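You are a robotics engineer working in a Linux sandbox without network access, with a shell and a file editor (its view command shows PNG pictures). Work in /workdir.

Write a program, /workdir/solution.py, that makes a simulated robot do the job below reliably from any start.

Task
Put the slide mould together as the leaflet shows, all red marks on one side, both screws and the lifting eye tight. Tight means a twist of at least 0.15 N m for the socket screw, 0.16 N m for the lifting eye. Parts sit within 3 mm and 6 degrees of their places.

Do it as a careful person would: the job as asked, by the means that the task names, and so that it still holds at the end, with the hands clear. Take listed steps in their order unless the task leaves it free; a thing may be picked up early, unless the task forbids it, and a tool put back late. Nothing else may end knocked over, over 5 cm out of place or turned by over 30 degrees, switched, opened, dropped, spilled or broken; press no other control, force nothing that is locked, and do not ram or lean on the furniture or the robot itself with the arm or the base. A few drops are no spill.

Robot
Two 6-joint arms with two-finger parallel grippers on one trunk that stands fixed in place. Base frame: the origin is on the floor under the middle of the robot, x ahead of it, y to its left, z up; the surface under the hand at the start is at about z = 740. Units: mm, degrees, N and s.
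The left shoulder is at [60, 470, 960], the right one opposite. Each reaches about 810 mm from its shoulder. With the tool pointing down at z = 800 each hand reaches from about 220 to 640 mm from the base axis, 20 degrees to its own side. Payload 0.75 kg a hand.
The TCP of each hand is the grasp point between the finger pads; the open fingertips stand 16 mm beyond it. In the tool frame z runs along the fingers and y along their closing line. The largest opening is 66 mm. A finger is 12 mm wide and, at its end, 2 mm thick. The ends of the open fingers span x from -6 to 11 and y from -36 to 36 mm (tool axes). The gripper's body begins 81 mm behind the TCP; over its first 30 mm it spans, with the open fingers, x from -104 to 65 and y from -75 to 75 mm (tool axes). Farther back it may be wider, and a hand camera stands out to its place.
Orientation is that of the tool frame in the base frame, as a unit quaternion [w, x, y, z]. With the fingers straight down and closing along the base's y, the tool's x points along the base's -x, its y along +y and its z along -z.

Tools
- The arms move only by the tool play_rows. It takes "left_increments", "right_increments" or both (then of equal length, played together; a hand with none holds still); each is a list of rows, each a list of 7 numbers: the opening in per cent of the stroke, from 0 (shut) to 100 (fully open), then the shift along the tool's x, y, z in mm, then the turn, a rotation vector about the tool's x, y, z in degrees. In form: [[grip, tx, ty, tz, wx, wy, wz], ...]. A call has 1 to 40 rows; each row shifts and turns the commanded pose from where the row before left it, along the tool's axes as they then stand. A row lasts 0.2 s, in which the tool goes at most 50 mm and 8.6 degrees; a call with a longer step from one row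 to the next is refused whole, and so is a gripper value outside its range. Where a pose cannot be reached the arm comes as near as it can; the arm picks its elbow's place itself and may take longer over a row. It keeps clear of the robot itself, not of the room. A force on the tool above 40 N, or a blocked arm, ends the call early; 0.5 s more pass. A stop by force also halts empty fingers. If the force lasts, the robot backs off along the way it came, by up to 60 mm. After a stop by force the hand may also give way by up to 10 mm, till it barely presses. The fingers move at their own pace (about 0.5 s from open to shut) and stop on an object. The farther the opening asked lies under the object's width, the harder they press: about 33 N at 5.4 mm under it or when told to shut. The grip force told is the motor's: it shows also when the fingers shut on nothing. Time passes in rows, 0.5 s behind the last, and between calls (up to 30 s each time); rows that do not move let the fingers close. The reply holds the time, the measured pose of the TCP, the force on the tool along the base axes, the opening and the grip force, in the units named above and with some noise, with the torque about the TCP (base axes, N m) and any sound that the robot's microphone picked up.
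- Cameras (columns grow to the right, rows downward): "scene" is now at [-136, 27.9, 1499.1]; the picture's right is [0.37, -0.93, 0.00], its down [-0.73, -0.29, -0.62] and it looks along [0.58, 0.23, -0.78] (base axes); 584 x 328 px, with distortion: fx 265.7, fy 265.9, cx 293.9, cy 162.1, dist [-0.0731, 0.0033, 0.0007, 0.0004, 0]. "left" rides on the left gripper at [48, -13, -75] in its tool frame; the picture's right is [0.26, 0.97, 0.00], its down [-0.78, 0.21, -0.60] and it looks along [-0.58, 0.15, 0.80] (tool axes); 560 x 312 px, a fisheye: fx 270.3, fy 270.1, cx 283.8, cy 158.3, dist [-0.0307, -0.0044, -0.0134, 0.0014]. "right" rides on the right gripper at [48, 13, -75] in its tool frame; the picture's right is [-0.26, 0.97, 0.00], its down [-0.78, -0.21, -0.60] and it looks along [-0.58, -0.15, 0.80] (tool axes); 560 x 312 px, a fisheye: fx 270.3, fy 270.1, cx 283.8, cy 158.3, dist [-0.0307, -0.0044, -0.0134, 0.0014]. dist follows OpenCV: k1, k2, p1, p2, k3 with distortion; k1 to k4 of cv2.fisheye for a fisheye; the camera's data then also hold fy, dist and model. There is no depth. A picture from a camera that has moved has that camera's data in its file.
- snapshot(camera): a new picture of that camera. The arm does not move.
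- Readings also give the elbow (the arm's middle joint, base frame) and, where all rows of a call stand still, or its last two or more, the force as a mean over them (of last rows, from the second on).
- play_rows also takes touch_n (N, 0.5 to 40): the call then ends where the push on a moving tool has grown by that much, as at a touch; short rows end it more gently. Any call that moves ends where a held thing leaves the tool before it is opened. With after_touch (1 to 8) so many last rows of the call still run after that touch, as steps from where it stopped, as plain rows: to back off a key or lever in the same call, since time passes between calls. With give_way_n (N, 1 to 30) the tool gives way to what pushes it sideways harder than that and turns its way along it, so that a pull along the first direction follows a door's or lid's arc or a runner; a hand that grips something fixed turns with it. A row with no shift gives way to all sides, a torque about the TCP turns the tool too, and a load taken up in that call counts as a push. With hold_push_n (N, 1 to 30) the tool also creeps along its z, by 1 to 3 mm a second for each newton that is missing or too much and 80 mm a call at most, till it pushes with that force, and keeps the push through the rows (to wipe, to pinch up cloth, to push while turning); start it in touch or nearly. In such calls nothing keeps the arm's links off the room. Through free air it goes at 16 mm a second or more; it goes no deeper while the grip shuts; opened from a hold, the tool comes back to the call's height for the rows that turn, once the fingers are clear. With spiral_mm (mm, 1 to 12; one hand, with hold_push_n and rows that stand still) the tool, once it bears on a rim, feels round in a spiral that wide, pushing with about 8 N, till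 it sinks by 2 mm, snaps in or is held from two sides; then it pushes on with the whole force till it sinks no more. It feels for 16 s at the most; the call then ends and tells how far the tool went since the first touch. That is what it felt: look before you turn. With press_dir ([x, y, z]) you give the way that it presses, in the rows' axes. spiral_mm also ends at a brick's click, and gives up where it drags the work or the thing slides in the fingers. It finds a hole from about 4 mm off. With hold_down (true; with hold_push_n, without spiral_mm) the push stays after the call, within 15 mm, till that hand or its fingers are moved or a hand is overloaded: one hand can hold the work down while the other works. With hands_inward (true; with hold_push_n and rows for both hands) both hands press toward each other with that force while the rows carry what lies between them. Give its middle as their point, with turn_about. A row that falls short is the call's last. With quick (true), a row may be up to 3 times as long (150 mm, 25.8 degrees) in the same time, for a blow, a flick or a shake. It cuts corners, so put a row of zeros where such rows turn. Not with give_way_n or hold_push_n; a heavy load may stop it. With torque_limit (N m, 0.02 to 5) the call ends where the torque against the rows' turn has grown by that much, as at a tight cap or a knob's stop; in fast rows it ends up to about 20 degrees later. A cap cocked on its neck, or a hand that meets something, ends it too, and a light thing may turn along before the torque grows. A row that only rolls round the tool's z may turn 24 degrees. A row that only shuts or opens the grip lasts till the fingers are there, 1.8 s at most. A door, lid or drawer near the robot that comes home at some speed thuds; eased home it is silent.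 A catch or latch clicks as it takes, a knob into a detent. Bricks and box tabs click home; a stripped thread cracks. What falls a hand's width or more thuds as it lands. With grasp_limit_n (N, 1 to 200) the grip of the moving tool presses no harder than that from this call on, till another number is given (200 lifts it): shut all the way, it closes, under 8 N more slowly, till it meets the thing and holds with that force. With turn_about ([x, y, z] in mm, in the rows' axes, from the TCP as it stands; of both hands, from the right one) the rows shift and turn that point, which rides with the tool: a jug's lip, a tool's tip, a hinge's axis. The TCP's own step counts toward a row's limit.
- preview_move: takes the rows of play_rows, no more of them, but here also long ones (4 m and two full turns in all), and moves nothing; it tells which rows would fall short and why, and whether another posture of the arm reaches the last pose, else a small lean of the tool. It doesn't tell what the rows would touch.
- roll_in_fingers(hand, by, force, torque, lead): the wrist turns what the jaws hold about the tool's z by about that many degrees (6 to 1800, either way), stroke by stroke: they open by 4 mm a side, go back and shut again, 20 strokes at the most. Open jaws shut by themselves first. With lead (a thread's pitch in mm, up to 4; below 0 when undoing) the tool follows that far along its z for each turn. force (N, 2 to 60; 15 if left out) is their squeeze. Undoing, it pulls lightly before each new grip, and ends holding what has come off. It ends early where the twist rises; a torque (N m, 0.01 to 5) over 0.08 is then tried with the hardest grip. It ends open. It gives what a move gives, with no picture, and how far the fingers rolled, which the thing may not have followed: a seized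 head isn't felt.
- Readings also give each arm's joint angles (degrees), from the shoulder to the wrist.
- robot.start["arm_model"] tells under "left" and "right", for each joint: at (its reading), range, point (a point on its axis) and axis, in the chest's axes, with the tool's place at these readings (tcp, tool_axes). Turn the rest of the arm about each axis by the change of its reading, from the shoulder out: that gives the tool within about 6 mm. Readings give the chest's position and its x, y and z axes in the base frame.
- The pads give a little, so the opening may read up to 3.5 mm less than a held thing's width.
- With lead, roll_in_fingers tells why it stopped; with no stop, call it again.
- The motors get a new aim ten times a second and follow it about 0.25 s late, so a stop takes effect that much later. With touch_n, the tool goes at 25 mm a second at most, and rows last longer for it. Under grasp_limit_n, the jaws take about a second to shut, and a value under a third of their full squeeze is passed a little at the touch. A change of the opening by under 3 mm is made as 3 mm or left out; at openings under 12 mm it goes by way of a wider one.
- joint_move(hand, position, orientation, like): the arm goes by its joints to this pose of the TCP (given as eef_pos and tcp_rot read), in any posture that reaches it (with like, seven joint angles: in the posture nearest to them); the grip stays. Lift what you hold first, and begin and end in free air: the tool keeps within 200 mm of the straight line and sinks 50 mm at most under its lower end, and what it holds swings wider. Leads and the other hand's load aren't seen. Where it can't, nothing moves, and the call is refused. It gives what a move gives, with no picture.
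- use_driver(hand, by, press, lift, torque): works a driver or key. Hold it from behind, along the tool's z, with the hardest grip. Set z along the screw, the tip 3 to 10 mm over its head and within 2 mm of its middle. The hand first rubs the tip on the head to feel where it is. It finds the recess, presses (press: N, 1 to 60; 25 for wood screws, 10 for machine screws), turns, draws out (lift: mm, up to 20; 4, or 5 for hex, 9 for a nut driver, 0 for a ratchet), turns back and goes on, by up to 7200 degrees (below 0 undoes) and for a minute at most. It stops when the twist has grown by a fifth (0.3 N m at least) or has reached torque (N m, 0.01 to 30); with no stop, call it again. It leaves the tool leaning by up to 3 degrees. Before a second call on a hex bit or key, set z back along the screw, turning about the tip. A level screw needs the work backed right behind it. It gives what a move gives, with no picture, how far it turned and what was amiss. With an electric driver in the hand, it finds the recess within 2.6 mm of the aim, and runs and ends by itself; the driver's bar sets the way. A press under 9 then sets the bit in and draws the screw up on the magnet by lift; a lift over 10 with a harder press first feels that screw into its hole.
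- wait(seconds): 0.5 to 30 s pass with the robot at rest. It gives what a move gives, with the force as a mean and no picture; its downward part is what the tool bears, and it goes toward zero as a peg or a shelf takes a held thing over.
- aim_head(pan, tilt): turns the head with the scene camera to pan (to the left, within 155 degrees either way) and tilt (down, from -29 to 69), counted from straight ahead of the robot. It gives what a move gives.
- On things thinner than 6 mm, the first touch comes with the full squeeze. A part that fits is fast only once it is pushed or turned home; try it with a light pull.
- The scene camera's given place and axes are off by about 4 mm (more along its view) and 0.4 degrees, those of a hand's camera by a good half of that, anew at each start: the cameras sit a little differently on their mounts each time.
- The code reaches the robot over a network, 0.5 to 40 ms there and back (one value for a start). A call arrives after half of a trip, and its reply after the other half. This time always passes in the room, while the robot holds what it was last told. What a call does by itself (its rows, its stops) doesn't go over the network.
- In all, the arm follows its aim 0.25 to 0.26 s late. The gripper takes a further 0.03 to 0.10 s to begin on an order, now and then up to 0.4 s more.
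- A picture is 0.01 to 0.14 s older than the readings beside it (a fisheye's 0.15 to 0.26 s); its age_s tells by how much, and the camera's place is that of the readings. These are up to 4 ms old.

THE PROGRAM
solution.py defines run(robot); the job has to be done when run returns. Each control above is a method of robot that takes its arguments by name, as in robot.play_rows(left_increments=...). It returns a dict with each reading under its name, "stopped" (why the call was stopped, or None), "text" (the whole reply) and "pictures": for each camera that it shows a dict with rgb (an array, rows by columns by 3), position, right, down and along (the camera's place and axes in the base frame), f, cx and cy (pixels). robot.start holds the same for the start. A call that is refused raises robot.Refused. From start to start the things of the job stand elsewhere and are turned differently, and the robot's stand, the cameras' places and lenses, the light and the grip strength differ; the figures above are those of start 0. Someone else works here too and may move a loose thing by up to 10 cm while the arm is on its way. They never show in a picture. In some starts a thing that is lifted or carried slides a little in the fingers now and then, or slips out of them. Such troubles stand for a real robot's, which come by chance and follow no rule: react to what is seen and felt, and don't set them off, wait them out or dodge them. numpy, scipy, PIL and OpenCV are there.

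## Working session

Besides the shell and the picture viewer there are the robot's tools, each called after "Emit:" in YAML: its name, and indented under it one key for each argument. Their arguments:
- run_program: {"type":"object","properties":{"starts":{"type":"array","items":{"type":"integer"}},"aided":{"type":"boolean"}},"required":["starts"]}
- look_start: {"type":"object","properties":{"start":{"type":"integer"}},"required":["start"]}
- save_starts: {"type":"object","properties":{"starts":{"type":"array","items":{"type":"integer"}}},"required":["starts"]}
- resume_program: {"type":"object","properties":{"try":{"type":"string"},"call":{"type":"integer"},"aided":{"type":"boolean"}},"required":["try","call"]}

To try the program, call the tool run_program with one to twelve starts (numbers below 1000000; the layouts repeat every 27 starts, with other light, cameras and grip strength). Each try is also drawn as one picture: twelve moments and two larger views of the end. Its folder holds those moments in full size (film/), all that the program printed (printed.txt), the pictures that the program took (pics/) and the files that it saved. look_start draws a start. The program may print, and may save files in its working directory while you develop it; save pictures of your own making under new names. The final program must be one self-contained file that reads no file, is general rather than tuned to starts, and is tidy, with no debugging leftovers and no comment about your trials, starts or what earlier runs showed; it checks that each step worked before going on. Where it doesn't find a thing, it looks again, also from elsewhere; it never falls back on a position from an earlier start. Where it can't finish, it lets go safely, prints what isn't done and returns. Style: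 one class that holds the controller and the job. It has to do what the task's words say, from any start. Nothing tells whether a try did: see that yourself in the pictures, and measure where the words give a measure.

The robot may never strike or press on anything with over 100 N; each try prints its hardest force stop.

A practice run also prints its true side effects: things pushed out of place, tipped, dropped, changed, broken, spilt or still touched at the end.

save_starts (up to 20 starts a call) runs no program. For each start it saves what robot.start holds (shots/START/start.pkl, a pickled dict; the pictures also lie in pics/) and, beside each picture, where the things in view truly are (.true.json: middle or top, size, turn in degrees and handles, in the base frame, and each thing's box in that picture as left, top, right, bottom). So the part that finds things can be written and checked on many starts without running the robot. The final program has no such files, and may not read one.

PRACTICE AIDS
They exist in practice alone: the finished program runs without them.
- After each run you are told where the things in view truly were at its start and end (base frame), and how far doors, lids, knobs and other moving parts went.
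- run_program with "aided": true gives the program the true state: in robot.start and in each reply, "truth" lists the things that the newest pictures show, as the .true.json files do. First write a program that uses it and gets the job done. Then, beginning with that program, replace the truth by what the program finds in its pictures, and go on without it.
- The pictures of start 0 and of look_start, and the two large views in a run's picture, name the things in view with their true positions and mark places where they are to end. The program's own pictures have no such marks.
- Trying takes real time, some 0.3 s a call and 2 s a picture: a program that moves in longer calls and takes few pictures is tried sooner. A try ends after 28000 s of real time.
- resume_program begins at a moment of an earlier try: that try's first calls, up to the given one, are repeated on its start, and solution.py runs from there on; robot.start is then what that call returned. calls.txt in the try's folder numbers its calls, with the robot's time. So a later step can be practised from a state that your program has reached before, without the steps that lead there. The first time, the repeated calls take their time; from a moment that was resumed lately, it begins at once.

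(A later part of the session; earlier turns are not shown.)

```bash
cd /workdir && head -c 29000 src/f_job.py
```

```text
# ---------------------------------------------------------------- the job

TABLE_AREA = (170, 760, -440, 660)
NUDGE = 125.0
TRIES = 20
RISKY = 45.0
OUT_OF_REACH = 'out of reach'
PITCH = 1.25
TWISTS = {'screw': (0.21, 0.16), 'eye': (0.24, 0.2)}
SLIPS = ([(0, 0, 0, 0, 4), (0, 0, 0, 0, 9), (7, 0, 0, 0, 6), (-7, 0, 0, 0, 6), (0, 0, 0, -5, 4), (0, 0, 0, 5, 4),
          (0, 5, 0, 0, 6), (0, -5, 0, 0, 6), (0, 0, 0, -10, 4), (0, 0, 0, 11, 4), (0, 0, 7, 0, 5), (0, 0, -7, 0, 5)]
         + [(pitch, 0, 0, 0, 6) for pitch in (15, -15, 26, -26)])
WASHER_SLIPS = [(0, 0, aside, 0, 2) for aside in (0, 2.5, -2.5, 5, -5, 7.5, -7.5)]
PECKS = [(0, 0), (0, 0), (1.4, 0), (-1.4, 0), (0, 1.4), (0, -1.4), (1.8, 1.8), (-1.8, -1.8), (1.8, -1.8), (-1.8, 1.8)]
LEANINGS = [frame(5 * Z, turn(turn(Z * way) @ X * angle)) @ frame(-5 * Z) for angle in (7, 13) for way in range(0, 360, 45)]
ROCKING = [(ahead, aside, 0) for aside in (0, 1.5, -1.5, 3, -3) for ahead in (3.5, -3.5)]
REVERSED = flat(0, 0, 0, 180)
RUN_UP = np.array([0.45, 0.7, 0.7, 0.9, 0.9, 0.9])
SURVEY = {'left': [('base', 0, 0), ('base', 0, -70), ('base', 0, 70), ('top plate', 0, 0), ('cavity plate', -15, 0),
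                   ('top plate', 15, 60)],
          'right': [('rack', 0, 0), ('rack', 0, 70), ('rack', -15, -70), ('core', -10, 0), ('base', 20, 0),
                    ('base', 20, 60)]}


def new_thing(name, on=None, place=None):
    """It stands at place on another thing, or on the table; pose is None while it is held or lost.

    A lost part was last seen or felt at the pose last, and may have dropped into one of its homes.
    felt: it has just been felt to go into its seat. stuck: it is in its seat, but not as it should be."""
    return Record(name=name, kind=KINDS[name], shape=SHAPES[name], pose=None, on=on, place=place, seat=None, last=None,
                  homes=[], tried=[], searches=0, turned=0.0, felt=False, stuck=False, done=False)


def square(point, half):
    return point[0] - half, point[0] + half, point[1] - half, point[1] + half


def coloured(view, kind, pose):
    """Tells whether a picture lacks grey where a yellow or red part would be."""
    grey = sample(view, view.colours['grey'], carry(pose, kind.marks[0][0][2])[None]).mean()
    return kind.colour not in ('yellow', 'red') or grey < 0.6


def marked(view, kind, pose):
    """How much red a picture shows where a plate's mark would be."""
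    return sample(view, view.colours['red'], carry(pose, kind.marks[0][2][2])[None]).mean()


def credible(kind, guess, colour):
    """Tells whether a guess shows enough of a thing's colour, or else fits its edges beyond doubt."""
    return guess.colour > colour or guess.score > kind.sure + 0.17 and not kind.name.endswith('plug')


def middle_of(thing, pose=None):
    return carry(thing.pose if pose is None else pose, thing.kind.middle)


class MouldJob:
    """Works the robot's arms and cameras, and puts the slide mould together with them."""

    def __init__(self, robot):
        self.robot, self.now = robot, robot.start
        self.arms = [new_arm('left', 1), new_arm('right', -1)]
        self.things = [new_thing(name) for name in ('base', 'top plate', 'cavity plate', 'core', 'rack', 'insert', 'bush', 'eye')]
        self.base, self.rack = self.thing('base'), self.thing('rack')
        self.things += [new_thing(name, self.rack, frame(place)) for name, place in RACKED]
        self.wall = np.zeros((len(MAP_X), len(MAP_Y)))
        self.offside = self.clutter = self.wall > 0
        self.area, self.scene, self.calibrated, self.ready = TABLE_AREA, None, False, False

    # ------------------------------------------------------------ readings and moves

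    def call(self, tool, **options):
        reply = getattr(self.robot, tool)(**options)
        if 'time_s' in reply:
            self.now = reply
        self.record(tool, options, reply)  #D
        return reply

    def reading(self, arm, name):
        return self.now[f'{arm.name}_{name}']

    def told_pose(self, arm):
        return pose_of(self.reading(arm, 'eef_pos'), self.reading(arm, 'tcp_rot'))

    def joints(self, arm):
        """The joint angles as read; the tool's pose tells them more finely than their own readings."""
        joints, spare = solve(arm.told, self.told_pose(arm))
        return joints if spare > 0.5 else np.delete(self.reading(arm, 'joint angles'), 2)

    def tool(self, arm):
        """Where the tool truly is."""
        return pose_at(arm, self.joints(arm) + arm.zeros)

    def sync(self, arm):
        """Sets the command, which is no longer known after a stop, to a pose at which the arm stays where it is."""
        joints = self.joints(arm)
        aim = joints - (lag_terms(arm, joints, np.zeros(6)) * arm.lag).sum(1)
        pose = pose_at(arm.told, aim)
        position, orientation = pose[:3, 3].round(1), np.roll(Rotation.from_matrix(pose[:3, :3]).as_quat(), 1).round(3)
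        try:
            self.call('joint_move', hand=arm.name, position=position.tolist(), orientation=orientation.tolist(),
                      like=np.insert(aim, 2, 0).tolist())
            arm.aim, arm.command = aim, pose_of(position, orientation)
        except self.robot.Refused:
            self.log('  sync refused')  #D
            arm.aim, arm.command = joints, self.told_pose(arm)

    def play(self, arm, aims=(), still=0, **options):
        """Takes the command through joint angles, then holds it for some rows. Gives why it was stopped, or None.

        The robot rounds rows to tenths, so each row makes up for the rounding of the one before."""
        if arm.aim is None:
            self.sync(arm)
        steps = []
        for joints in aims:
            start, end = arm.command, pose_at(arm.told, joints)
            step = step_between(start, end)
            count = int(max(np.linalg.norm(step[:3]) / 48, np.linalg.norm(step[3:]) / 8.3)) + 1
            for index in range(count):
                steps.append(step_between(arm.command, between(start, end, (index + 1) / count)).round(1).tolist())
                arm.command = moved(arm.command, np.array(steps[-1]))
        rows = [[100 * arm.opening / STROKE, *step] for step in steps + [[0] * 6] * still]
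        aim, arm.aim = [arm.aim, *aims][-1], None
        for first in range(0, len(rows), 40):
            reply = self.call('play_rows', **{f'{arm.name}_increments': rows[first:first + 40]}, **options)
            stop = reply['stopped'] or (OUT_OF_REACH if OUT_OF_REACH in reply['text'] else None)
            if stop or 'hold_push_n' in options:
                for other in self.arms:
                    other.aim = None
                self.sync(arm)
                if arm.part and 'left the tool' in str(stop):
                    self.miss(arm)
                return stop
        arm.aim = aim
        return None

    def glide(self, arm, path, free=True, **options):
        """Takes the arm through true joint angles, ahead of its lag. In free air it learns that lag, and must get there."""
        if arm.aim is None:
            self.sync(arm)
        here, goal = self.joints(arm), pose_at(arm, path[-1])
        if arm.load and arm.load.mass > 0.5:
            eased = spare_shoulder(arm, here + arm.zeros, path)
            gaps = [clearance(arm, self.room(), np.array([pose_at(arm, joints) for joints in way]), bulk(arm)) for way in (path, eased)]
            if free and (gaps[1] < np.minimum(0, gaps[0] - 6)).any():
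                raise RuntimeError(f'the {arm.part.name} is too heavy to be carried there')
            path = eased
        lag, run, aims = here - arm.aim, np.zeros(6), []
        for joints in path - arm.zeros:
            change = joints - here
            run = np.where(change * run >= 0, run + change, change)
            expected = (lag_terms(arm, joints, np.sign(change)) * arm.lag).sum(1)
            lag = lag + (expected - lag) * (1 - np.exp(-np.abs(change) / 0.2))
            aims.append(joints - lag)
            here = joints
        arm.parked = False
        stop = self.play(arm, aims, **options)
        self.note_lag(arm, here, run, free and not stop)  #D
        if free and stop and (stop != OUT_OF_REACH or np.linalg.norm((self.tool(arm) - goal)[:3, 3]) > 12):
            raise RuntimeError(f'the {arm.name} arm did not get there: {stop}')
        if free and not stop:
            learn_lag(arm, here, run, self.joints(arm) - arm.aim)
        return stop

    def sink(self, arm, level, lag=None):
        """Goes on straight down to a level, with the lag that the joints have had on the way down, or have now."""
        start, lag = self.tool(arm), self.joints(arm) - arm.aim if lag is None else lag
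        self.play(arm, joint_path(arm, straight(arm, start, raised(start, level - start[2, 3]), 3)) - arm.zeros - lag)

    def line(self, arm, pose, step=15, **options):
        return self.glide(arm, joint_path(arm, straight(arm, self.tool(arm), pose, step)), **options)

    def rise(self, arm, height):
        """Goes straight up, slowly at first."""
        start = self.tool(arm)
        self.line(arm, raised(start, 10), 4, free=False)
        self.line(arm, raised(start, height), 8)

    def travel(self, arm, pose):
        """Takes the tool to a pose, over all that stands in its way, with the other arm parked."""
        for other in self.arms:
            if other is not arm:
                self.park(other)
        self.glide(arm, way_to(arm, self.room(), self.tool(arm), pose))

    def park(self, arm):
        if not arm.parked:
            self.glide(arm, way_to(arm, self.room(), self.tool(arm), arm.park))
            arm.parked = True

    def grip(self, arm, opening):
        """Moves the fingers, and gives the opening that they come to."""
        arm.opening = opening
        for _ in range(3):
            if not self.play(arm, still=3):
                break
        return self.reading(arm, 'opening')

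    def pinch(self, arm):
        """Shuts the fingers while their tips press lightly on what a thin part lies on."""
        rows = [[100 * arm.opening / STROKE] + [0] * 6] * 6 + [[0] * 7] * 5
        self.call('play_rows', **{f'{arm.name}_increments': rows}, hold_push_n=6, press_dir=self.down(arm))
        arm.aim = None
        return self.grip(arm, 0)

    def down(self, arm):
        """Straight down, in the tool's axes."""
        return (-self.told_pose(arm)[2, :3]).tolist()

    def seek(self, arm, force):
        """Feels for a hole in a spiral, pressing straight down."""
        self.play(arm, still=10, hold_push_n=force, spiral_mm=4, press_dir=self.down(arm))

    # ------------------------------------------------------------ what stands where

    def thing(self, name):
        return next(thing for thing in self.things if thing.name == name)

    def riders(self, thing):
        return [other for other in self.things if other.on is thing]

    def standing(self, but=None):
        """The things whose places are known, leaving out one and what it carries."""
        return [thing for thing in self.things
                if thing.pose is not None and (but is None or (thing is not but and thing.on is not but))]

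    def room(self, but=None):
        return new_room(self.standing(but), self.wall, self.clutter)

    def settle(self, thing, pose):
        """Notes where a thing is, and with it all that it carries. None: its place isn't known."""
        if pose is not None and thing.kind.large and thing.on is None:
            pose = flat(*pose[:2, 3], TABLE, yaw_of(pose))
        thing.pose = pose
        for rider in self.riders(thing):
            rider.pose = None if pose is None else pose @ rider.place

    def lodge(self, part, home):
        """Notes that a part stands at a place on another thing."""
        part.on, part.place, part.seat = home.on, home.place, home.seat
        self.settle(part, home.on.pose @ home.place)

    def uproot(self, thing):
        """Notes that a thing is no longer where it was."""
        thing.last = thing.pose
        thing.homes = [Record(on=thing.on, place=thing.place, seat=thing.seat)] if thing.on else []
        thing.on = thing.seat = None
        self.settle(thing, None)

    def miss(self, arm):
        """Notes that the held part has gone."""
        part, arm.part, arm.load = arm.part, None, None
        part.last = self.tool(arm) @ arm.hold
        raise RuntimeError(f'the {part.name} slipped out of the fingers')

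    # ------------------------------------------------------------ looking

    def look(self, arm):
        """A picture from a hand's camera. The first ones tell, by the fingers, how the camera is mounted."""
        self.call('wait', seconds=0.5)
        view = new_view(self.call('snapshot', camera=arm.name)['pictures'][arm.name])
        arm.opening_read = self.reading(arm, 'opening')
        if len(arm.mounts) < 6 and not arm.part:
            told = view.pose = inverse(self.told_pose(arm)) @ view.pose
            fingers = new_body(finger_shape(arm.opening_read), np.eye(4))
            found = fit(view, [fingers], told, (2, 2, 3.5, 0.25, 0.25, 0.25), 6)
            arm.mounts.append((found.score, step_between(found.pose, told)))
            best = max(score for score, _ in arm.mounts)
            arm.mount = moved(told, np.median([step for score, step in arm.mounts if score > best - 0.08], 0))
            self.log('mount', arm.name, found.score, arm.mounts[-1][1])  #D
        arm.view = view
        self.note_view(arm, view)  #D
        return aimed(arm, self.tool(arm), arm.opening_read)

    def look_at(self, arms, tools_of, bodies):
        """Looks at some bodies from the first safe pose, among those offered for each arm, that shows them well."""
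        room, offers = self.room(), []
        for arm in arms:
            points = bulk(arm)
            for rank, tool in enumerate(tools_of(arm)):
                tool = within_reach(arm, tool)
                cost = posture_costs(arm, tool)
                if np.isfinite(cost) and clearance(arm, room, tool[None], points)[0] > (8 if self.calibrated else 40):
                    view = aimed(arm, tool, max(arm.opening, arm.opening_read if arm.part else 0))
                    others = self.near(bodies[0].pose[:3, 3]) + [body for body in bodies if not hasattr(body, 'kind')]
                    shown = sum(len(visible(view, body, others)) for body in bodies)
                    offers.append((shown, rank + 0.3 * cost + arm.parked, arm, tool))
        if not offers:
            raise RuntimeError('there is no place from which to look')
        most = max(offer[0] for offer in offers)
        _, _, arm, tool = min((offer for offer in offers if offer[0] >= 0.7 * most), key=lambda offer: offer[1])
        self.travel(arm, tool)
        return self.look(arm)

    def look_over(self, arms, body, point, distance, rolls=(0, 80, -80)):
        """Looks at a body from well above it."""
        return self.look_at(arms, lambda arm: viewpoints(arm, point, distance, (0, -20, 20, 40, 55), rolls), [body])

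    def near(self, point, but=None):
        return [thing for thing in self.standing(but)
                if np.linalg.norm(thing.pose[:2, 3] - point[:2]) < (300 if thing.kind.large else 150)]

    def measure(self, view, thing, pose, doubt, spread=None):
        """Fits a thing, with all that it carries, to a picture, starting from a pose."""
        kind, lying = thing.kind, spread is None and not thing.kind.large
        if lying:
            grazing = ramp(angle_between(view.pose[:3, 3] - pose[:3, 3], Z), 50, 70)
            spread = (5, 5, 2 * grazing, 0, 0, 0 if kind.round and abs(pose[2, 2]) > 0.9 else 10)
        elif spread is None and not view.fisheye:
            spread = (5, 5, 0 if self.calibrated else 5, 0, 0, 4)
        elif spread is None:
            spread = (5, 5, 1.5, 0.3, 0.3, 3) if self.calibrated else (12, 12, 12, 4, 4, 4)
        riders = [new_body(rider.shape, pose @ rider.place) for rider in self.riders(thing)]
        origin = frame(middle_of(thing, pose))
        others = self.near(origin[:3, 3], thing)
        found = fit(view, [new_body(kind.shape, pose)] + riders, origin, spread, doubt, others)
        if thing.name == 'eye' and pose[2, 2] < 0.7:
            tinted = fit(view, [new_body(SHAPES['grey of the eye'], pose)], origin, spread, doubt, others, True)
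            found = tinted if tinted.score > found.score - 0.15 else found
        found.pose = found.pose @ inverse(origin) @ pose
        if lying:
            found.pose[2, 3] = pose[2, 3]
        return found

    def marks(self, thing, rest):
        """The colours by which a thing shows: on the rack, those of its parts; on the base, those of its highest plate."""
        riders = self.riders(thing)
        plates = [rider for rider in riders if rider.name.endswith('plate')]
        if plates:
            plate = max(plates, key=lambda rider: rider.place[2, 3])
            return [(colour, weight, points if colour == 'any' else carry(plate.place, points))
                    for colour, weight, points in plate.kind.marks[0]]
        marks = list(thing.kind.marks[rest])
        for rider in riders if thing is self.rack else []:
            for colour, weight, points in rider.kind.marks[0]:
                points = carry(rider.place, points)
                share = {'pin': 0.05, 'washer': 0.1, 'screw': 0.2}.get(rider.name, 0.25)
                marks.append((colour, weight * share, points[points[:, 2] > 22][:10]))
        return [mark for mark in marks if len(mark[2])]

    def grounds(self, thing, area):
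        """The level places within an area on which a thing may lie: the table and, if it gets carried, the large things."""
        grounds = [new_ground(area, self.standing(thing), blind=lambda places: self.wall[cells_of(places)] > 25,
                              allowed=lambda places: (self.wall[cells_of(places)] == 0)
                              & (thing.kind.large | (places[..., 0] < 270) | ~self.offside[cells_of(places)]))]
        large = [other for other in self.standing(thing) if other.kind.decks and thing.kind.grasps and self.calibrated]
        tops = cv2.morphologyEx(heights_of(large, self.wall), cv2.MORPH_CLOSE, disc(70 if thing.kind.large else 0))
        for other, deck in [(other, deck) for other in large for deck in other.kind.decks]:
            floor, points = other.pose[2, 3] + deck, carry(other.pose, other.kind.points)
            low, high = np.maximum(points.min(0)[:2], area[::2]), np.minimum(points.max(0)[:2], area[1::2])
            if (low < high).all() and (np.abs(tops - floor) < 1).any():
                others = [body for body in self.standing(thing)
                          if body is not other and carry(body.pose, body.kind.crown)[2] > floor + 1]
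                grounds.append(new_ground((low[0], high[0], low[1], high[1]), others, floor, other.on or other,
                                          lambda places: np.abs(tops[cells_of(places)] - places[..., 2]) < 1))
        return grounds

    def guesses(self, view, thing, area, count=3):
        """Where, within an area, a picture may show a thing; the likeliest first.

        They are found by colour, by edges in a close picture, and from where the thing last was."""
        kind, found, grounds = thing.kind, [], self.grounds(thing, area)
        close = view.fisheye and bool(kind.grasps) and not kind.name.endswith('plate')
        bare = wiped(view, self.standing(thing)) if close else view
        for index, rest in enumerate(kind.rests + kind.perches):
            size, marks = np.ptp(carry(rest, kind.points), axis=0), self.marks(thing, index)
            turns = [0] if kind.round and abs(rest[2, 2]) > 0.9 else range(0, 360, 5 if size[:2].max() > 55 else 15)
            pitch = 3 if kind.large else 1.25 if view.fisheye else 2
            perched = index >= len(kind.rests)
            for ground in grounds[perched:]:
                poses = [] if perched else spot(view, marks, ground, turns, pitch, 2 if ground.on else count)
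                if close and size[2] < 30 or kind.grasps and size[2] < 31 and not ground.on:
                    poses += scan(bare, kind.shape, rest, ground, turns, 0.8 * pitch, 2 if ground.on else 4)
                if perched:
                    poses = [spins[colour_scores(view, marks, ground, spins).argmax()] for spins in (spins_of(pose, 4) for pose in poses)]
                if kind.large and thing.last is not None and not ground.on:
                    poses.append(flat(*thing.last[:2, 3], TABLE, yaw_of(thing.last)))
                for pose in poses:
                    guess = self.measure(view if thing.name == 'eye' else bare, thing, pose @ rest, 2.5 * pitch)
                    guess.colour = colour_scores(view, marks, ground, np.array([pose, guess.pose @ inverse(rest)])) @ (0.3, 0.7)
                    guess.on = ground.on
                    found.append(guess)
        found.sort(key=lambda guess: -guess.score * (2 if view.fisheye else 1) - guess.colour)
        self.note_guesses(view, thing, found)  #D
        return found

    def adopt(self, thing, guess):
        """Notes that a thing lies where a guess has it."""
        thing.on, thing.place = guess.on, guess.on and inverse(guess.on.pose) @ guess.pose
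        self.settle(thing, guess.pose)

    def track(self, view, thing, widely=True):
        """Tells whether a picture shows a thing at its known place or, widely, as far off as someone may have moved it."""
        found = self.measure(view, thing, thing.pose, 5)
        if thing.name.endswith('plate') and marked(view, thing.kind, found.pose @ REVERSED) > marked(view, thing.kind, found.pose) + 0.5:
            found = self.measure(view, thing, found.pose @ REVERSED, 5)
        found.on = None
        self.note_fit('track', view, thing, found)  #D
        if found.score < thing.kind.sure + 0.15 and widely:
            for guess in self.guesses(view, thing, square(thing.pose[:3, 3], NUDGE)):
                likely = thing.kind.grasps and not thing.name.endswith('plate') or guess.pose[:3, 0] @ thing.pose[:3, 0] > 0.5
                if likely and guess.score > found.score + 0.05 and credible(thing.kind, guess, thing.kind.plain / 2):
                    found = guess
        if found.score > thing.kind.sure:
            self.adopt(thing, found)
        return found.score > thing.kind.sure

    def keep_up_with(self, view, arm, thing):
        """Tracks a thing in a close picture, and else in one from farther off. Tells whether the close one did."""
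        if self.track(view, thing):
            return True
        if not self.track(self.look_over([arm], thing, middle_of(thing), 300), thing):
            self.uproot(thing)
            raise RuntimeError(f'the {thing.name} is not where it was')
        return False

    def leanings(self, view, part, rack):
        """Fits for a screw that leans in its wide hole, with the rack at a pose."""
        if part.name != 'screw' or part.on is not self.rack or part.place[2, 3] > 10:
            return []
        hole = min((place for name, place in RACKED if name == 'screw'), key=lambda place: abs(place[0] - part.place[0, 3]))
        return [self.measure(view, part, rack @ frame(hole) @ leaning, 3, (1, 1, 0, 3, 3, 0)) for leaning in LEANINGS]

    def sight(self, view, part):
        """Tells whether a picture shows a part on the thing that carries it, and notes just where."""
        found = self.measure(view, part, part.pose, 3, (2, 2, 0, 0, 0, 0 if part.kind.round and part.pose[2, 2] > 0.9 else 6))
        if found.score < 0.55:
            found = max([found] + self.leanings(view, part, part.on.pose), key=lambda other: other.score + 0.1 * (other is found))
        self.note_fit('sight', view, part, found)  #D
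        if found.score > 0.35:
            part.pose, part.place = found.pose, inverse(part.on.pose) @ found.pose
        return found.score > 0.35

    def inspect(self, part, felt=False):
        """Looks how a part lies at its noted place on the base or the rack; tells whether it is there.

        A washer may not show on the bright plate. felt says that it was between the fingers till they opened there."""
        kind, carrier, seat = part.kind, part.on, part.seat
        nominal = seat.place @ flat(0, 0, 0, yaw_of(part.place) * seat.spins) if seat else part.place
        spread = (0.7, 0.7, 4, 0, 0, 0) if kind.round else (2, 2, 4, 2, 2, 2) if kind.large else (0.7, 0.7, 4, 1, 1, 15)
        starts = [frame(height * Z) for height in (np.arange(-seat.thread, seat.entry + 5, 4.5) if seat else [0, 4])]
        starts += [frame((4 * way, 0, 3.3), turn(-2.2 * way * Y)) for way in (-1, 1) if kind.large]
        point = carry(part.pose, kind.crown)

        def offers(arm, again):
            tool = self.tool(arm)
            close = [moved(tool, (*back, 0, 0, 0)) for back in ((0, 0, 0), (0, 0, -30), (40, 0, -40), (90, 0, -60))]
            far = viewpoints(arm, point, 240 if kind.large else 180, (0, -20, 20, 40), (80, -80) if again else (0, 80, -80))
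            return far if again or np.linalg.norm(tool[:3, 3] - point) > 130 else close + far

        for again in (False, True):
            view = self.look_at(self.arms, lambda arm: offers(arm, again), [part])
            part.on = None
            under = self.measure(view, carrier, carrier.pose, 3)
            part.on = carrier
            self.note_fit('under', view, carrier, under)  #D
            pose = (under.pose if under.score > 0.45 else carrier.pose) @ nominal
            if seat and part.name == 'washer':
                over, hidden = washer_over(view, pose)
                fits = [self.measure(view, part, over, 0.8, (0.3, 0.3, 0, 0, 0, 0))]
                felt = felt or hidden > 0.25
                self.log('  washer', step_between(pose, over)[:2], hidden)  #D
            else:
                fits = [self.measure(view, part, pose @ start, 2.5, spread) for start in starts]
                if max(found.score for found in fits) < 0.5:
                    fits += self.leanings(view, part, pose @ inverse(nominal))
            found = max(fits, key=lambda found: found.score - 0.003 * abs((found.pose - pose @ inverse(nominal) @ part.place)[2, 3]))
            self.note_fit('seated', view, part, found)  #D
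            self.log('  lies', step_between(pose, found.pose), coloured(view, kind, found.pose))  #D
            if felt or found.score > kind.sure - 0.05 and coloured(view, kind, found.pose) and (found.pose - pose)[2, 3] > -9:
                part.place = nominal @ inverse(pose) @ found.pose
                self.settle(carrier, pose @ inverse(nominal))
                return True
        return False

    def weigh_up(self, view, arm):
        """Tells whether a picture shows how the part lies in the fingers: as gripped, unless it has clearly slid since."""
        part, pivot, tool = arm.part, frame(arm.grasp.middle), view.pose @ inverse(arm.mount)
        others = [new_body(thing.shape, inverse(tool) @ thing.pose) for thing in self.near(tool[:3, 3])]
        bare = Record(**{**vars(view), 'pose': arm.mount, 'screens': view.screens[:1]})
        best = None
        for pitch, roll, aside, up, doubt in WASHER_SLIPS if part.name == 'washer' else SLIPS:
            start = pivot @ frame(axes=turn((roll, pitch, 0))) @ inverse(pivot) @ arm.gripped @ frame((aside, 0, up))
            origin = start if part.name == 'washer' else pivot
            found = fit(bare, [new_body(part.shape, start)], origin, part.kind.slack, doubt, others)
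            margin = 0.04 + 0.06 * (part.name == 'eye') + 0.08 * (up > 0 and not arm.bumped)
            if best is None or found.score > best.score + margin and sum(found.seen) > min(25, 0.75 * sum(best.seen)):
                best = Record(score=found.score, pose=found.pose @ inverse(origin) @ start, seen=found.seen, slid=bool(best))
            if best.score > (0.88 if part.name == 'washer' or arm.bumped else 0.7):
                break
        self.note_hold(bare, arm, best)  #D
        seen = best.score > (0.62 if part.name == 'washer' else part.kind.sure) and sum(best.seen) >= 8
        if seen:
            arm.hold = best.pose
            if best.slid or part.kind.large:
                arm.gripped = best.pose
        view.screens[1:] = [new_body(part.shape, inverse(arm.mount) @ arm.hold)]
        return seen

    # ------------------------------------------------------------ getting to know the place

    def survey(self):
        """Finds the large things, and what else is in the way, in a picture from the head."""
        for arm in self.arms:
            self.park(arm)
        view = self.scene = new_view(self.call('snapshot', camera='scene')['pictures']['scene'])
        large = [thing for thing in self.things[:5] if thing.on is None]
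        if self.calibrated:
            steady = [body for thing in large if thing.pose is not None for body in [thing] + self.riders(thing)]
            found = fit(view, steady, view.pose, (6, 6, 8, 0.5, 0.5, 0.5), 12)
            view
```

```bash
cd /workdir && tail -c +28700 src/f_job.py | head -c 28000
```

```text
arge = [thing for thing in self.things[:5] if thing.on is None]
        if self.calibrated:
            steady = [body for thing in large if thing.pose is not None for body in [thing] + self.riders(thing)]
            found = fit(view, steady, view.pose, (6, 6, 8, 0.5, 0.5, 0.5), 12)
            view.pose = view.pose @ inverse(found.pose) @ view.pose
            self.log('scene camera', found.scores)  #D
        for thing in large:
            if thing.pose is not None and self.measure(view, thing, thing.pose, 3).score > 0.55:
                continue
            thing.last = thing.last if thing.pose is None else thing.pose
            best = self.guesses(view, thing, TABLE_AREA)[0]
            if best.score > 0.45 and not best.on:
                self.settle(thing, best.pose)
        self.chart()

    def chart(self):
        """Notes what the head's last picture shows besides the table and the known things."""
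        wide, self.clutter = table_map(self.scene, self.standing())
        if not self.ready:
            self.offside, self.wall = wide, back_wall(wide)

    def first_sight(self, view, thing):
        """Finds a large thing in a picture from a hand whose place is as yet some degrees and centimetres off."""
        best = None
        for pose in spot(view, self.marks(thing, 0), new_ground(square(thing.pose[:3, 3], 45)),
                         yaw_of(thing.pose) + np.arange(-9, 10, 3), 3, 2):
            ray = view.pose[:3, 3] - pose[:3, 3]
            for height in (0, -14, 14):
                found = self.measure(view, thing, shifted(pose, ray / ray[2] * height), 10)
                again = self.measure(view, thing, found.pose, 10) if found.score < 0.75 else found
                best = max([found, again] + [best] * bool(best), key=lambda guess: guess.score)
                if best.score > 0.75:
                    return best
        return best

    def calibrate_arms(self):
        """Looks at the large things from several sides with each hand, to learn where the arms truly point."""
        sightings = []
        for arm in self.arms:
            self.look(arm)
            own = []
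            for name, tilt, roll in SURVEY[arm.name] + [(name, tilt - 10, roll + 35) for name, tilt, roll in SURVEY[arm.name]]:
                thing = self.thing(name)
                if thing.pose is None or len(own) == 6:
                    continue
                tilts = tilt + np.array([0, 10, -10, 20, -20, 30, 40])
                try:
                    view = self.look_at([arm], lambda arm: viewpoints(arm, thing.pose[:3, 3], 260, tilts, [roll], 885), [thing])
                except RuntimeError:
                    continue
                found = self.first_sight(view, thing)
                self.note_fit('first', view, thing, found)  #D
                if found.score > 0.62:
                    own.append(new_sighting(arm, self.joints(arm), view, thing, found))
            if len(own) < 3:
                raise RuntimeError(f'the {arm.name} hand sees too little to find its bearings')
            sightings += own
        guesses = {thing.name: thing.pose for thing in self.standing()}
        while True:
            places, misfits = calibrate(self.arms, sightings, guesses)
            self.log('misfits', misfits)  #D
            if misfits.max() < 2.5 or len(sightings) <= 8:
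                break
            sightings.pop(misfits.argmax())
        for name, pose in places.items():
            self.settle(self.thing(name), pose)
        self.calibrated = True
        self.note_calibration()  #D

    def confirm(self, part, pose):
        """Looks closely, from two sides, at a place on the table where a part may lie; tells whether it does."""
        kind, found = part.kind, []
        for rolls in ((0, 80, -80), (-70, 70, 130, -130, 20)):
            point = middle_of(part, pose)
            try:
                view = self.look_over(self.arms, new_body(part.shape, pose), point, 250 if kind.large else 190, rolls)
            except RuntimeError:
                break
            likely = [guess for guess in self.guesses(view, part, square(point, 20 if found else 35), 4)
                      if guess.score > kind.sure + (-0.08 if found else 0.03) and credible(kind, guess, kind.plain)]
            if not likely or found and np.linalg.norm(middle_of(part, likely[0].pose) - point) > 12:
                return False
            found.append((likely[0].score - angle_between(view.pose[:3, 3] - point, Z) / 150, likely[0]))
            pose = likely[0].pose
        if found:
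            self.adopt(part, max(found, key=lambda pair: pair[0])[1])
        return bool(found)

    def locate(self, part):
        """Looks for a part where it last was, from the head, and else all over the table. Tells whether it is found."""
        tried, rolls = [], np.roll((0, 80, -80), part.searches)

        def follow(view, area, most):
            for guess in self.guesses(view, part, area, 10):
                point = middle_of(part, guess.pose)
                near = min(np.linalg.norm((point - arm.root[:3, 3])[:2]) for arm in self.arms) < 770
                inside = point[1] < self.area[3] and (point[0] > TRUNK_FRONT + 18 or guess.score > 0.65) or part.kind.large
                fresh = all(np.linalg.norm(point - other) > 25 or guess.score > score + 0.15 for other, score in tried)
                likely = guess.score > max(0.55 - guess.colour, 0.28 * (view.fisheye or bool(guess.on)))
                if most and near and inside and fresh and likely and credible(part.kind, guess, part.kind.plain / 2):
                    tried.append((point, guess.score))
                    most -= 1
                    if self.confirm(part, guess.pose):
                        return True
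            return False

        def search(point, distance):
            try:
                view = self.look_over(self.arms, new_body(SHAPES['insert'], frame(point)), point, distance, rolls)
            except RuntimeError:
                return False
            return follow(view, square(point, distance / 2), 2)

        if part.last is None:
            return follow(self.scene, self.area, 5) or any(search(point, 340) for point in SWEEP)
        last = np.r_[part.last[:2, 3], TABLE]
        tops = [carry(thing.pose, (x, 0, max([22] + [rider.place[2, 3] for rider in self.riders(thing)])))
                for thing in (self.base, self.rack) for x in (-65, 65) if thing.pose is not None and not part.kind.large]
        tops, sweep = (sorted(points, key=lambda point: np.linalg.norm(point - last)) for points in (tops, SWEEP))
        return (search(last, 300) or any(search(point, 190) for point in tops if np.linalg.norm(point - last) < 160)
                or follow(self.scene, self.area, 5) or any(search(point, 340) for point in sweep))

    def find(self, thing):
        """Finds a lost thing: in a place into which it may have dropped, or else on the table."""
        def distance(home):
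            return np.linalg.norm((home.on.pose @ home.place - thing.last)[:2, 3])

        if thing.searches < 3:
            for home in sorted((home for home in thing.homes if distance(home) < 120), key=distance):
                self.lodge(thing, home)
                if self.inspect(thing):
                    return
                thing.on = thing.seat = thing.pose = None
            self.survey()
        if thing.pose is None and (thing.searches == 3 or not self.locate(thing)):
            thing.searches = min(3, thing.searches + 1)
            raise RuntimeError(f'the {thing.name} is nowhere to be seen')
        thing.searches = 0
        self.chart()

    # ------------------------------------------------------------ taking and putting

    def plan(self, part, seat):
        """The next hop of a part on its way to its seat. Where the way is risky, more places on the table are tried."""
        kind, room = part.kind, self.room(part)
        goal = self.base.pose @ seat.place
        on_rib = part.name == 'washer' and part.on is self.rack and part.place[2, 3] > self.rack.kind.decks[0] + 4
        routes = []
        for spacing in (30, 10):
            stations = [new_station(spins_of(part.pose, spacing // 2) if kind.round else [part.pose], part.seat)]
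            stations += stations_for(kind, part.pose, self.arms, room, spacing)
            if part.name == 'eye':
                stations += [new_station([pose], EYE_STAND) for pose in spins_of(self.base.pose @ EYE_STAND.place)]
            stations.append(new_station(spins_of(goal, spacing // 2) if seat.spins else [goal], seat))
            routes += [route for route in best_routes(kind, self.arms, room, stations) if (route.grasp.short > 0) == on_rib]
            if any(route.cost < RISKY for route in routes):
                break
        if not routes:
            raise RuntimeError(f'there is no way to take the {part.name} to its place')
        route = min(routes, key=lambda route: route.cost + 12 * part.tried.count((route.arm.name, route.number)))
        self.note_route(part, route)  #D
        return route

    def come_down(self, arm, part, grasp, tool):
        """Lowers the open fingers round a part, and does it again if they come to rest too far off."""
        for again in range(3):
            if again:
                self.line(arm, raised(self.tool(arm), 14), 5, free=False)
            self.line(arm, raised(tool, -3.5 * grasp.resting), 6, free=not grasp.resting)
            if grasp.resting and (self.tool(arm) - tool)[2, 3] < -1.5:
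                self.sink(arm, tool[2, 3] - 7)
            error = (self.tool(arm) - tool)[:3, 3]
            self.log('  at grasp', error)  #D
            level = part.kind.large or (error[2] < 5.5 if grasp.resting else -1.8 < error[2] < 2.2)
            if level and abs(error @ unit(tool[:3, 0] * (1, 1, 0))) < 2.5:
                break
        if error[2] > (5.5 if grasp.resting else 3.5):
            raise RuntimeError(f'the fingers did not get down to the {part.name}')
        if grasp.resting and part.name != 'washer':
            self.sync(arm)
            self.sink(arm, self.tool(arm)[2, 3] - 2)

    def take(self, part, route):
        """Picks a part up. Gives False if it has been moved, so that the plan no longer holds."""
        arm, grasp = route.arm, route.grasp
        spin, planned = inverse(part.pose) @ route.start, route.start @ grasp.pose
        top = carry(route.start, part.kind.points)[:, 2].max()
        clear = max(25, top - carry(planned, TIPS)[:, 2].min() + 9)
        arm.opening = grasp.opening
        backs = [(90, 0, -95), (60, 0, -130), (0, 0, -100)] if part.kind.large else [(0, 0, -HOVER), (30, 0, -HOVER - 20)]
        offers = [moved(planned, (*back, 0, 0, 0)) for back in backs] + [raised(planned, HOVER + 25), raised(planned, 150)]
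        offers += viewpoints(arm, middle_of(part), 220 if part.kind.large else 150, (0, 20, -20, 40), (0, 80, -80))
        offers = [offer for offer in offers if angle_between(carry(offer, arm.mount[:3, 3]) - middle_of(part), Z) < 58]
        part.tried.append((arm.name, route.number))
        before, view = part.pose, self.look_at([arm], lambda arm: offers, [part])
        close = self.keep_up_with(view, arm, part.on or part)
        if part.on and not (close and self.sight(view, part)) and not self.inspect(part):
            self.uproot(part)
            raise RuntimeError(f'the {part.name} is not where it was')
        if part.kind.round and abs(before[2, 2]) > 0.9:
            spin = flat(0, 0, 0, yaw_of(inverse(part.pose) @ route.start))
        tool = part.pose @ spin @ grasp.pose
        if np.linalg.norm(tool[:3, 3] - planned[:3, 3]) > 12 or np.linalg.norm(step_between(planned, tool)[3:]) > 10:
            part.tried.clear()
            return False
        if np.linalg.norm((self.tool(arm) - tool)[:2, 3]) > 12 or np.linalg.norm(step_between(self.tool(arm), tool)[3:]) > 12:
            self.travel(arm, raised(tool, max(clear, min(70, 0.8 * (self.tool(arm) - tool)[2, 3]))))
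        self.line(arm, raised(tool, clear), 10)
        view = self.look(arm)
        seen = self.track(view, part.on or part, widely=False) and (not part.on or self.sight(view, part))
        if not seen and close and len(part.tried) < 2:
            return False
        self.seize(part, route, part.pose @ spin)
        part.tried.clear()
        return True

    def seize(self, part, route, pose):
        """Shuts the fingers on the part under them, lifts it, and sees how it hangs."""
        arm, grasp = route.arm, route.grasp
        self.come_down(arm, part, grasp, pose @ grasp.pose)
        width = self.pinch(arm) if grasp.resting and part.name == 'washer' else self.grip(arm, 0)
        self.log('  shut', width, 'of', grasp.width)  #D
        if not (-2.5 if part.name == 'insert' else -4) < width - grasp.width < 2.5:
            self.grip(arm, grasp.opening)
            raise RuntimeError(f'the fingers did not close on the {part.name} as they should')
        meant = raised(pose @ grasp.pose, (self.tool(arm) - pose @ grasp.pose)[2, 3] * grasp.resting)
        offset = carry(inverse(self.tool(arm)) @ meant, grasp.middle) - grasp.middle
        arm.hold = arm.gripped = frame(offset * (1, 0, 1)) @ inverse(grasp.held)
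        arm.part, arm.route, arm.grasp, arm.bumped = part, route, grasp, False
        height, on_table = lift_from(part.seat), part.on is None
        self.uproot(part)
        part.stuck, part.felt, part.turned = False, False, 0.0
        arm.load = load_of(part.kind, arm.hold)
        if part.kind.mass > 0.5 and on_table:
            self.draw_in(arm)
        foot = self.tool(arm)
        self.rise(arm, height)
        self.check_grip(arm)
        if not self.weigh_up(self.look(arm), arm) and part.kind.large:
            arm.load = None
            self.line(arm, foot, 4, free=False)
            self.grip(arm, grasp.opening)
            self.miss(arm)

    def draw_in(self, arm):
        """Slides a gripped part over the table to where the shoulder can lift it."""
        tool = self.tool(arm)
        shift = best_slide(arm, self.room(), tool)
        self.log('  strain', strain(arm, tool, arm.load), 'slide', shift)  #D
        if shift.any():
            load, arm.load = arm.load, None
            try:
                self.line(arm, shifted(tool, shift), 6, free=False)
            finally:
                arm.load = load if arm.part else None
            self.log('  slid', (self.tool(arm) - tool)[:3, 3], strain(arm, self.tool(arm), load))  #D

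    def check_grip(self, arm):
        if self.reading(arm, 'opening') < 0.4 * arm.grasp.width:
            self.miss(arm)

    def let_go(self, arm, pose, seat=None):
        """Opens the fingers on a part that has come to rest at a pose, and rises clear of it."""
        part, grasp = arm.part, arm.grasp
        top = carry(pose, part.kind.points)[:, 2].max() - carry(self.tool(arm), TIPS)[:, 2].min()
        arm.part = arm.load = None
        if seat:
            self.lodge(part, Record(on=self.base, place=inverse(self.base.pose) @ pose, seat=seat))
        else:
            self.settle(part, pose)
        self.grip(arm, grasp.width + 4 if seat and seat.tight else grasp.opening)
        self.rise(arm, max(45, top + 15))

    def set_down(self, arm, pose):
        """Puts the held part on the table."""
        tool = raised(pose @ inverse(arm.hold), arm.grasp.short)
        self.travel(arm, raised(tool, 30))
        self.check_grip(arm)
        self.line(arm, raised(tool, 12), 8)
        arm.load = None
        tall = carry(tool, TIPS)[:, 2].min() > TABLE + 12 and not arm.part.kind.large
        for depth in (-3, -7, -11, -15) if tall else [0.5 if arm.grasp.short else -1.5]:
            self.line(arm, raised(tool, depth), 4, free=False)
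            if (self.tool(arm) - tool)[2, 3] > depth + 2:
                break
        shift = (self.tool(arm) @ arm.hold - pose)[:3, 3]
        self.log('  set down', shift)  #D
        self.let_go(arm, shifted(pose, shift * (1, 1, 0)))

    def lay_down(self, arm):
        """Lowers the held part till it rests on whatever is under it, and lets go."""
        tool, arm.load = self.tool(arm), None
        height = headroom(self.room().near, tool @ arm.hold, arm.part.kind.points)
        self.line(arm, raised(tool, -height - 3), 5, free=False, touch_n=8)
        self.let_go(arm, self.tool(arm) @ arm.hold)

    def line_up(self, arm, seat, place):
        """Brings the held part just over its seat, by sight. Gives the pose that it is to come to."""
        part = arm.part
        above = raised(self.base.pose @ place @ inverse(arm.hold), seat.entry + 18)
        ahead, aside = unit(above[:3, 0] * (1, 1, 0)), unit(above[:3, 1] * (1, 1, 0))
        steps = [100 * ahead, 110 * aside, -110 * aside, 70 * ahead + 70 * aside, 70 * ahead - 70 * aside]
        offers = [shifted(above, step + 12 * Z) for step in steps]
        if not part.name.endswith('plate'):
            offers = [above, raised(above, 15), raised(above, 35), shifted(above, 40 * ahead + 30 * Z)]
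        if strain(arm, above, arm.load) > LIFTABLE - 0.5:
            lowest = max(solve(arm, raised(above, 12))[0][1], self.joints(arm)[1] + arm.zeros[1]) + 0.3
            offers = [raised(offer, height) for height in (0, 25, 50, 75) for offer in offers + [shifted(above, -110 * ahead)]]
            offers = [offer for offer in offers if solve(arm, within_reach(arm, offer))[0][1] < lowest]
        before = self.base.pose
        view = self.look_at([arm], lambda arm: offers, [self.base] + self.riders(self.base))
        self.check_grip(arm)
        self.weigh_up(view, arm)
        close = self.keep_up_with(view, arm, self.base)
        goal = self.base.pose @ place
        if not close or np.linalg.norm((self.base.pose - before)[:2, 3]) > 15:
            if not np.isfinite(grasp_costs(arm, self.room(), goal[None], arm.grasp, seat, True)[0]):
                raise RuntimeError('the base has been moved')
            self.travel(arm, raised(goal @ inverse(arm.hold), seat.entry + 30))
            self.track(self.look(arm), self.base, widely=False)
            goal = self.base.pose @ place
        if np.linalg.norm((self.tool(arm) @ arm.hold - goal)[:2, 3]) > 12:
            self.line(arm, raised(goal @ inverse(arm.hold), seat.entry + 30), 12)
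            self.line(arm, raised(goal @ inverse(arm.hold), seat.entry + 14), 8)
            self.weigh_up(self.look(arm), arm)
        return goal

    def close_in(self, arm, tool, within):
        """Comes down to a pose in free air, and again with a corrected aim till it is within so many mm sideways.

        Every joint takes a run-up, so that its friction acts the same way each time."""
        end, top = joint_path(arm, [tool, raised(tool, 9)])
        way = np.linspace(-1, 0, 5)[:, None] * np.where(end < top, -1, 1) * np.maximum(np.abs(end - top), RUN_UP)
        self.glide(arm, np.vstack([joint_path(arm, straight(arm, self.tool(arm), pose_at(arm, end + way[0]), 8)), end + way[1:]]))
        self.log('  closing in', (self.tool(arm) - tool)[:3, 3])  #D
        for _ in range(3 if strain(arm, tool, arm.load) < LIFTABLE - 0.3 else 0):
            if np.linalg.norm((self.tool(arm) - tool)[:2, 3]) < within:
                break
            aim = arm.aim + (end - arm.zeros - self.joints(arm)).clip(-1, 1)
            self.glide(arm, end + way[2::-2], free=False)
            self.play(arm, aim + way)
            self.log('  closing in', (self.tool(arm) - tool)[:3, 3])  #D

    def bear_down(self, arm, tool):
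        """Goes down to a pose at which a heavy part rests, so that the arm no longer carries it."""
        load, arm.load = arm.load, None
        try:
            self.line(arm, raised(tool, -2.5), 3, free=False)
        finally:
            arm.load = load if arm.part else None

    def rock_in(self, arm, goal, tool):
        """Lowers the core, and shifts it about till both of its tabs drop into their notches. Tells whether they did."""
        self.bear_down(arm, tool)
        for shift in ROCKING:
            gap = (self.tool(arm) - tool)[2, 3]
            self.log('  lowered to', 0, (self.tool(arm) - tool)[:3, 3], self.reading(arm, 'ft_force'))  #D
            if gap < 2.2:
                break
            aside = shifted(tool, goal[:3, :3] @ shift)
            self.sync(arm)
            self.line(arm, raised(aside, gap + 1), 2.5, free=False)
            self.bear_down(arm, aside)
        return (self.tool(arm) - tool)[2, 3] < 2.2

    def lower(self, arm, seat, goal, searching):
        """Lowers the held part into its seat; tells whether it got there. searching: it feels for the way at the rim."""
        part, tool, last = arm.part, goal @ inverse(arm.hold), max(seat.short, arm.grasp.short)
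        if solve(arm, tool)[1] < 1:
            raise RuntimeError(f'the {part.name} cannot be put in as it now hangs')
        if not seat.entry:
            self.close_in(arm, raised(tool, last + 1.3), 0.6)
            self.sink(arm, tool[2, 3] + arm.grasp.short - 1.5)
            return True
        self.close_in(arm, raised(tool, seat.entry + 3), 1.2 if part.kind.large else 0.7)
        self.log('  over seat', step_between(goal, self.tool(arm) @ arm.hold))  #D
        arm.bumped, lag = True, self.joints(arm) - arm.aim
        if part.name == 'core':
            return self.rock_in(arm, goal, tool)
        for depth in [*np.arange(seat.entry - 7, last + 2, -10), last]:
            at_rim = (self.tool(arm) - tool)[2, 3] > seat.entry - 2
            if not depth and part.kind.large:
                self.bear_down(arm, tool)
            elif lag is None:
                self.line(arm, raised(tool, depth or -2.5), 3, free=False)
            else:
                self.sink(arm, tool[2, 3] + min(depth or -2, seat.entry - 6), lag)
            self.log('  lowered to', depth, (self.tool(arm) - tool)[:3, 3], self.reading(arm, 'ft_force'))  #D
            limit = min(depth + min(3.5, 0.4 * seat.entry), seat.entry - 2.2)
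            if (self.tool(arm) - tool)[2, 3] > limit and (searching or not at_rim):
                self.seek(arm, 8)
                lag = None
            gap = (self.tool(arm) - tool)[:3, 3]
            self.log('  then', gap)  #D
            if gap[2] > limit or np.hypot(*gap[:2]) > 6:
                return part.name.endswith('plate') and gap[2] < seat.entry - 9
            if gap[2] < last + 1:
                break
            tool = shifted(tool, gap * (1, 1, 0))
        return part.name != 'eye' or self.stands(arm, goal)

    def stands(self, arm, goal):
        """Looks whether the held part is upright in its hole, and has not just given way in the fingers."""
        self.weigh_up(self.look(arm), arm)
        pose = self.tool(arm) @ arm.hold
        gap = (pose - goal)[:3, 3]
        self.log('  stands', gap, angle_between(pose[:3, 2], Z))  #D
        return angle_between(pose[:3, 2], Z) < 7 and np.hypot(*gap[:2]) < 5 and gap[2] < 3

    def put_in(self, arm, seat, pose):
        """Puts the held part into a seat on the base. The eye gets its first turn there, so that it stands."""
        part, place = arm.part, inverse(self.base.pose) @ pose
        part.homes.append(Record(on=self.base, place=place, seat=seat))
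        for peck in [None] * 3 if part.kind.large else PECKS + [None] * 2:
            if seat.spins and solve(arm, self.base.pose @ place @ inverse(arm.hold))[1] < 6:
                places = spins_of(place)
                tools = self.base.pose @ places @ inverse(arm.hold)
                place = places[tool_costs(arm, self.room(), tools, arm.grasp.snug, lift_from(seat), seat.tight).argmin()]
            goal = self.line_up(arm, seat, place)
            aside = turn(Z * heading(self.tool(arm)[:3, 0])) @ (*(peck or (0, 0)), 0)
            if self.lower(arm, seat, shifted(goal, aside), searching=peck is None):
                break
            self.rise(arm, max(15, seat.entry + 18 - (self.tool(arm) @ arm.hold - goal)[2, 3]))
        else:
            raise RuntimeError(f'the {part.name} does not go in')
        if seat.thread and part.name == 'eye':
            start = self.tool(arm)
            foot = (goal[:3, 3] + carry(start, arm.hold[:3, 3])) / 2
            self.glide(arm, first_stroke(arm, self.room(), raised(start, -2), foot), free=False)
            part.turned = -turn_of(self.tool(arm) @ inverse(start))[2] % 360
            self.log('  first stroke', part.turned, (self.tool(arm) @ arm.hold - goal)[:3, 3])  #D
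            goal = goal @ flat(0, 0, 0, -part.turned)
        part.felt = True
        self.let_go(arm, goal, seat)

    # ------------------------------------------------------------ tightening, pressing and checking

    def tighten(self, part):
        """Turns a screw or the eye, which stands in its thread, stroke by stroke. Tells whether it got tight."""
        seat, room, eye = part.seat, self.room(part), part.name == 'eye'
        foot = carry(self.base.pose, seat.place[:3, 3])
        plans = [plan for plan in (strokes_at(arm, room, foot, eye) for arm in self.arms) if plan]
        if not plans:
            raise RuntimeError(f'there is no room to turn the {part.name}')
        strokes = min(plans, key=lambda plan: plan.cost)
        arm, facing_now, shift, sag = strokes.arm, heading(part.pose[:3, 1]), np.zeros(3), 0.0
        self.log('STROKES', arm.name, strokes.cost, strokes.lean, len(strokes.poses))  #D

        def next_stroke():
            poses = [shifted(pose, shift + Z * max(0, strokes.fall - part.turned / 360 * PITCH)) for pose in strokes.poses]
            askew = [abs((heading(pose[:3, 1]) - facing_now + 90) % 180 - 90) * eye for pose in poses[:-4]]
            return poses[next((index for index, angle in enumerate(askew) if angle < 5.5), int(np.argmin(askew))):]

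        def drawn_from(pose):
            """How far the shut fingers are from a pose, along their closing line and in height."""
            error, across = (self.tool(arm) - pose)[:3, 3], unit(pose[:3, 1] * (1, 1, 0))
            return (error @ across * across + error * Z).clip(-3, 3)

        arm.opening = strokes.opening + 6
        self.travel(arm, raised(next_stroke()[0], 40))
        if not self.track(self.look(arm), self.base, widely=False):
            self.keep_up_with(self.look(arm), arm, self.base)
            raise RuntimeError('the base has been moved')
        shift = (carry(self.base.pose, seat.place[:3, 3]) - foot) * (1, 1, 0)
        self.line(arm, next_stroke()[0], 6, free=False)
        full, stops, tight = 360 * seat.thread / PITCH, [], False
        for _ in range(int(2 * full / (10 * len(strokes.poses))) + 8):
            poses = next_stroke()
            aims = [raised(pose, -sag) for pose in poses]
            self.grip(arm, strokes.opening)
            self.glide(arm, way_back(arm, self.tool(arm), aims), free=False)
            width = self.grip(arm, 0)
            if not -4 < width - strokes.width < 4:
                raise RuntimeError(f'the fingers lost the {part.name} while turning it')
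            start, errors = self.joints(arm), [drawn_from(poses[0])]
            twist = np.interp(part.turned - full, (300, 750), TWISTS[part.name])
            stop = self.glide(arm, joint_path(arm, aims[1:]), free=False, torque_limit=float(twist))
            angle = sweep_of(arm, start, self.joints(arm))
            part.turned += angle
            facing_now = heading(self.tool(arm)[:3, 1])
            error = np.mean(errors + [drawn_from(poses[-1])] * (not stop), 0)
            shift, sag = shift + 0.7 * error * (1, 1, 0), np.clip(sag + 0.6 * error[2], -3, 4)
            self.note_stroke(arm, part, part.turned, angle, width, stop, poses, twist, error, shift, sag)  #D
            stops.append(bool(stop) and 'left the tool' not in stop and angle < (35 if eye else 60))
            tight = stops[-1] and sum(stops[-3:]) > 1 and (part.turned > 0.8 * full or sum(stops[-4:]) == 4)
            if tight:
                break
        self.grip(arm, strokes.ope
```

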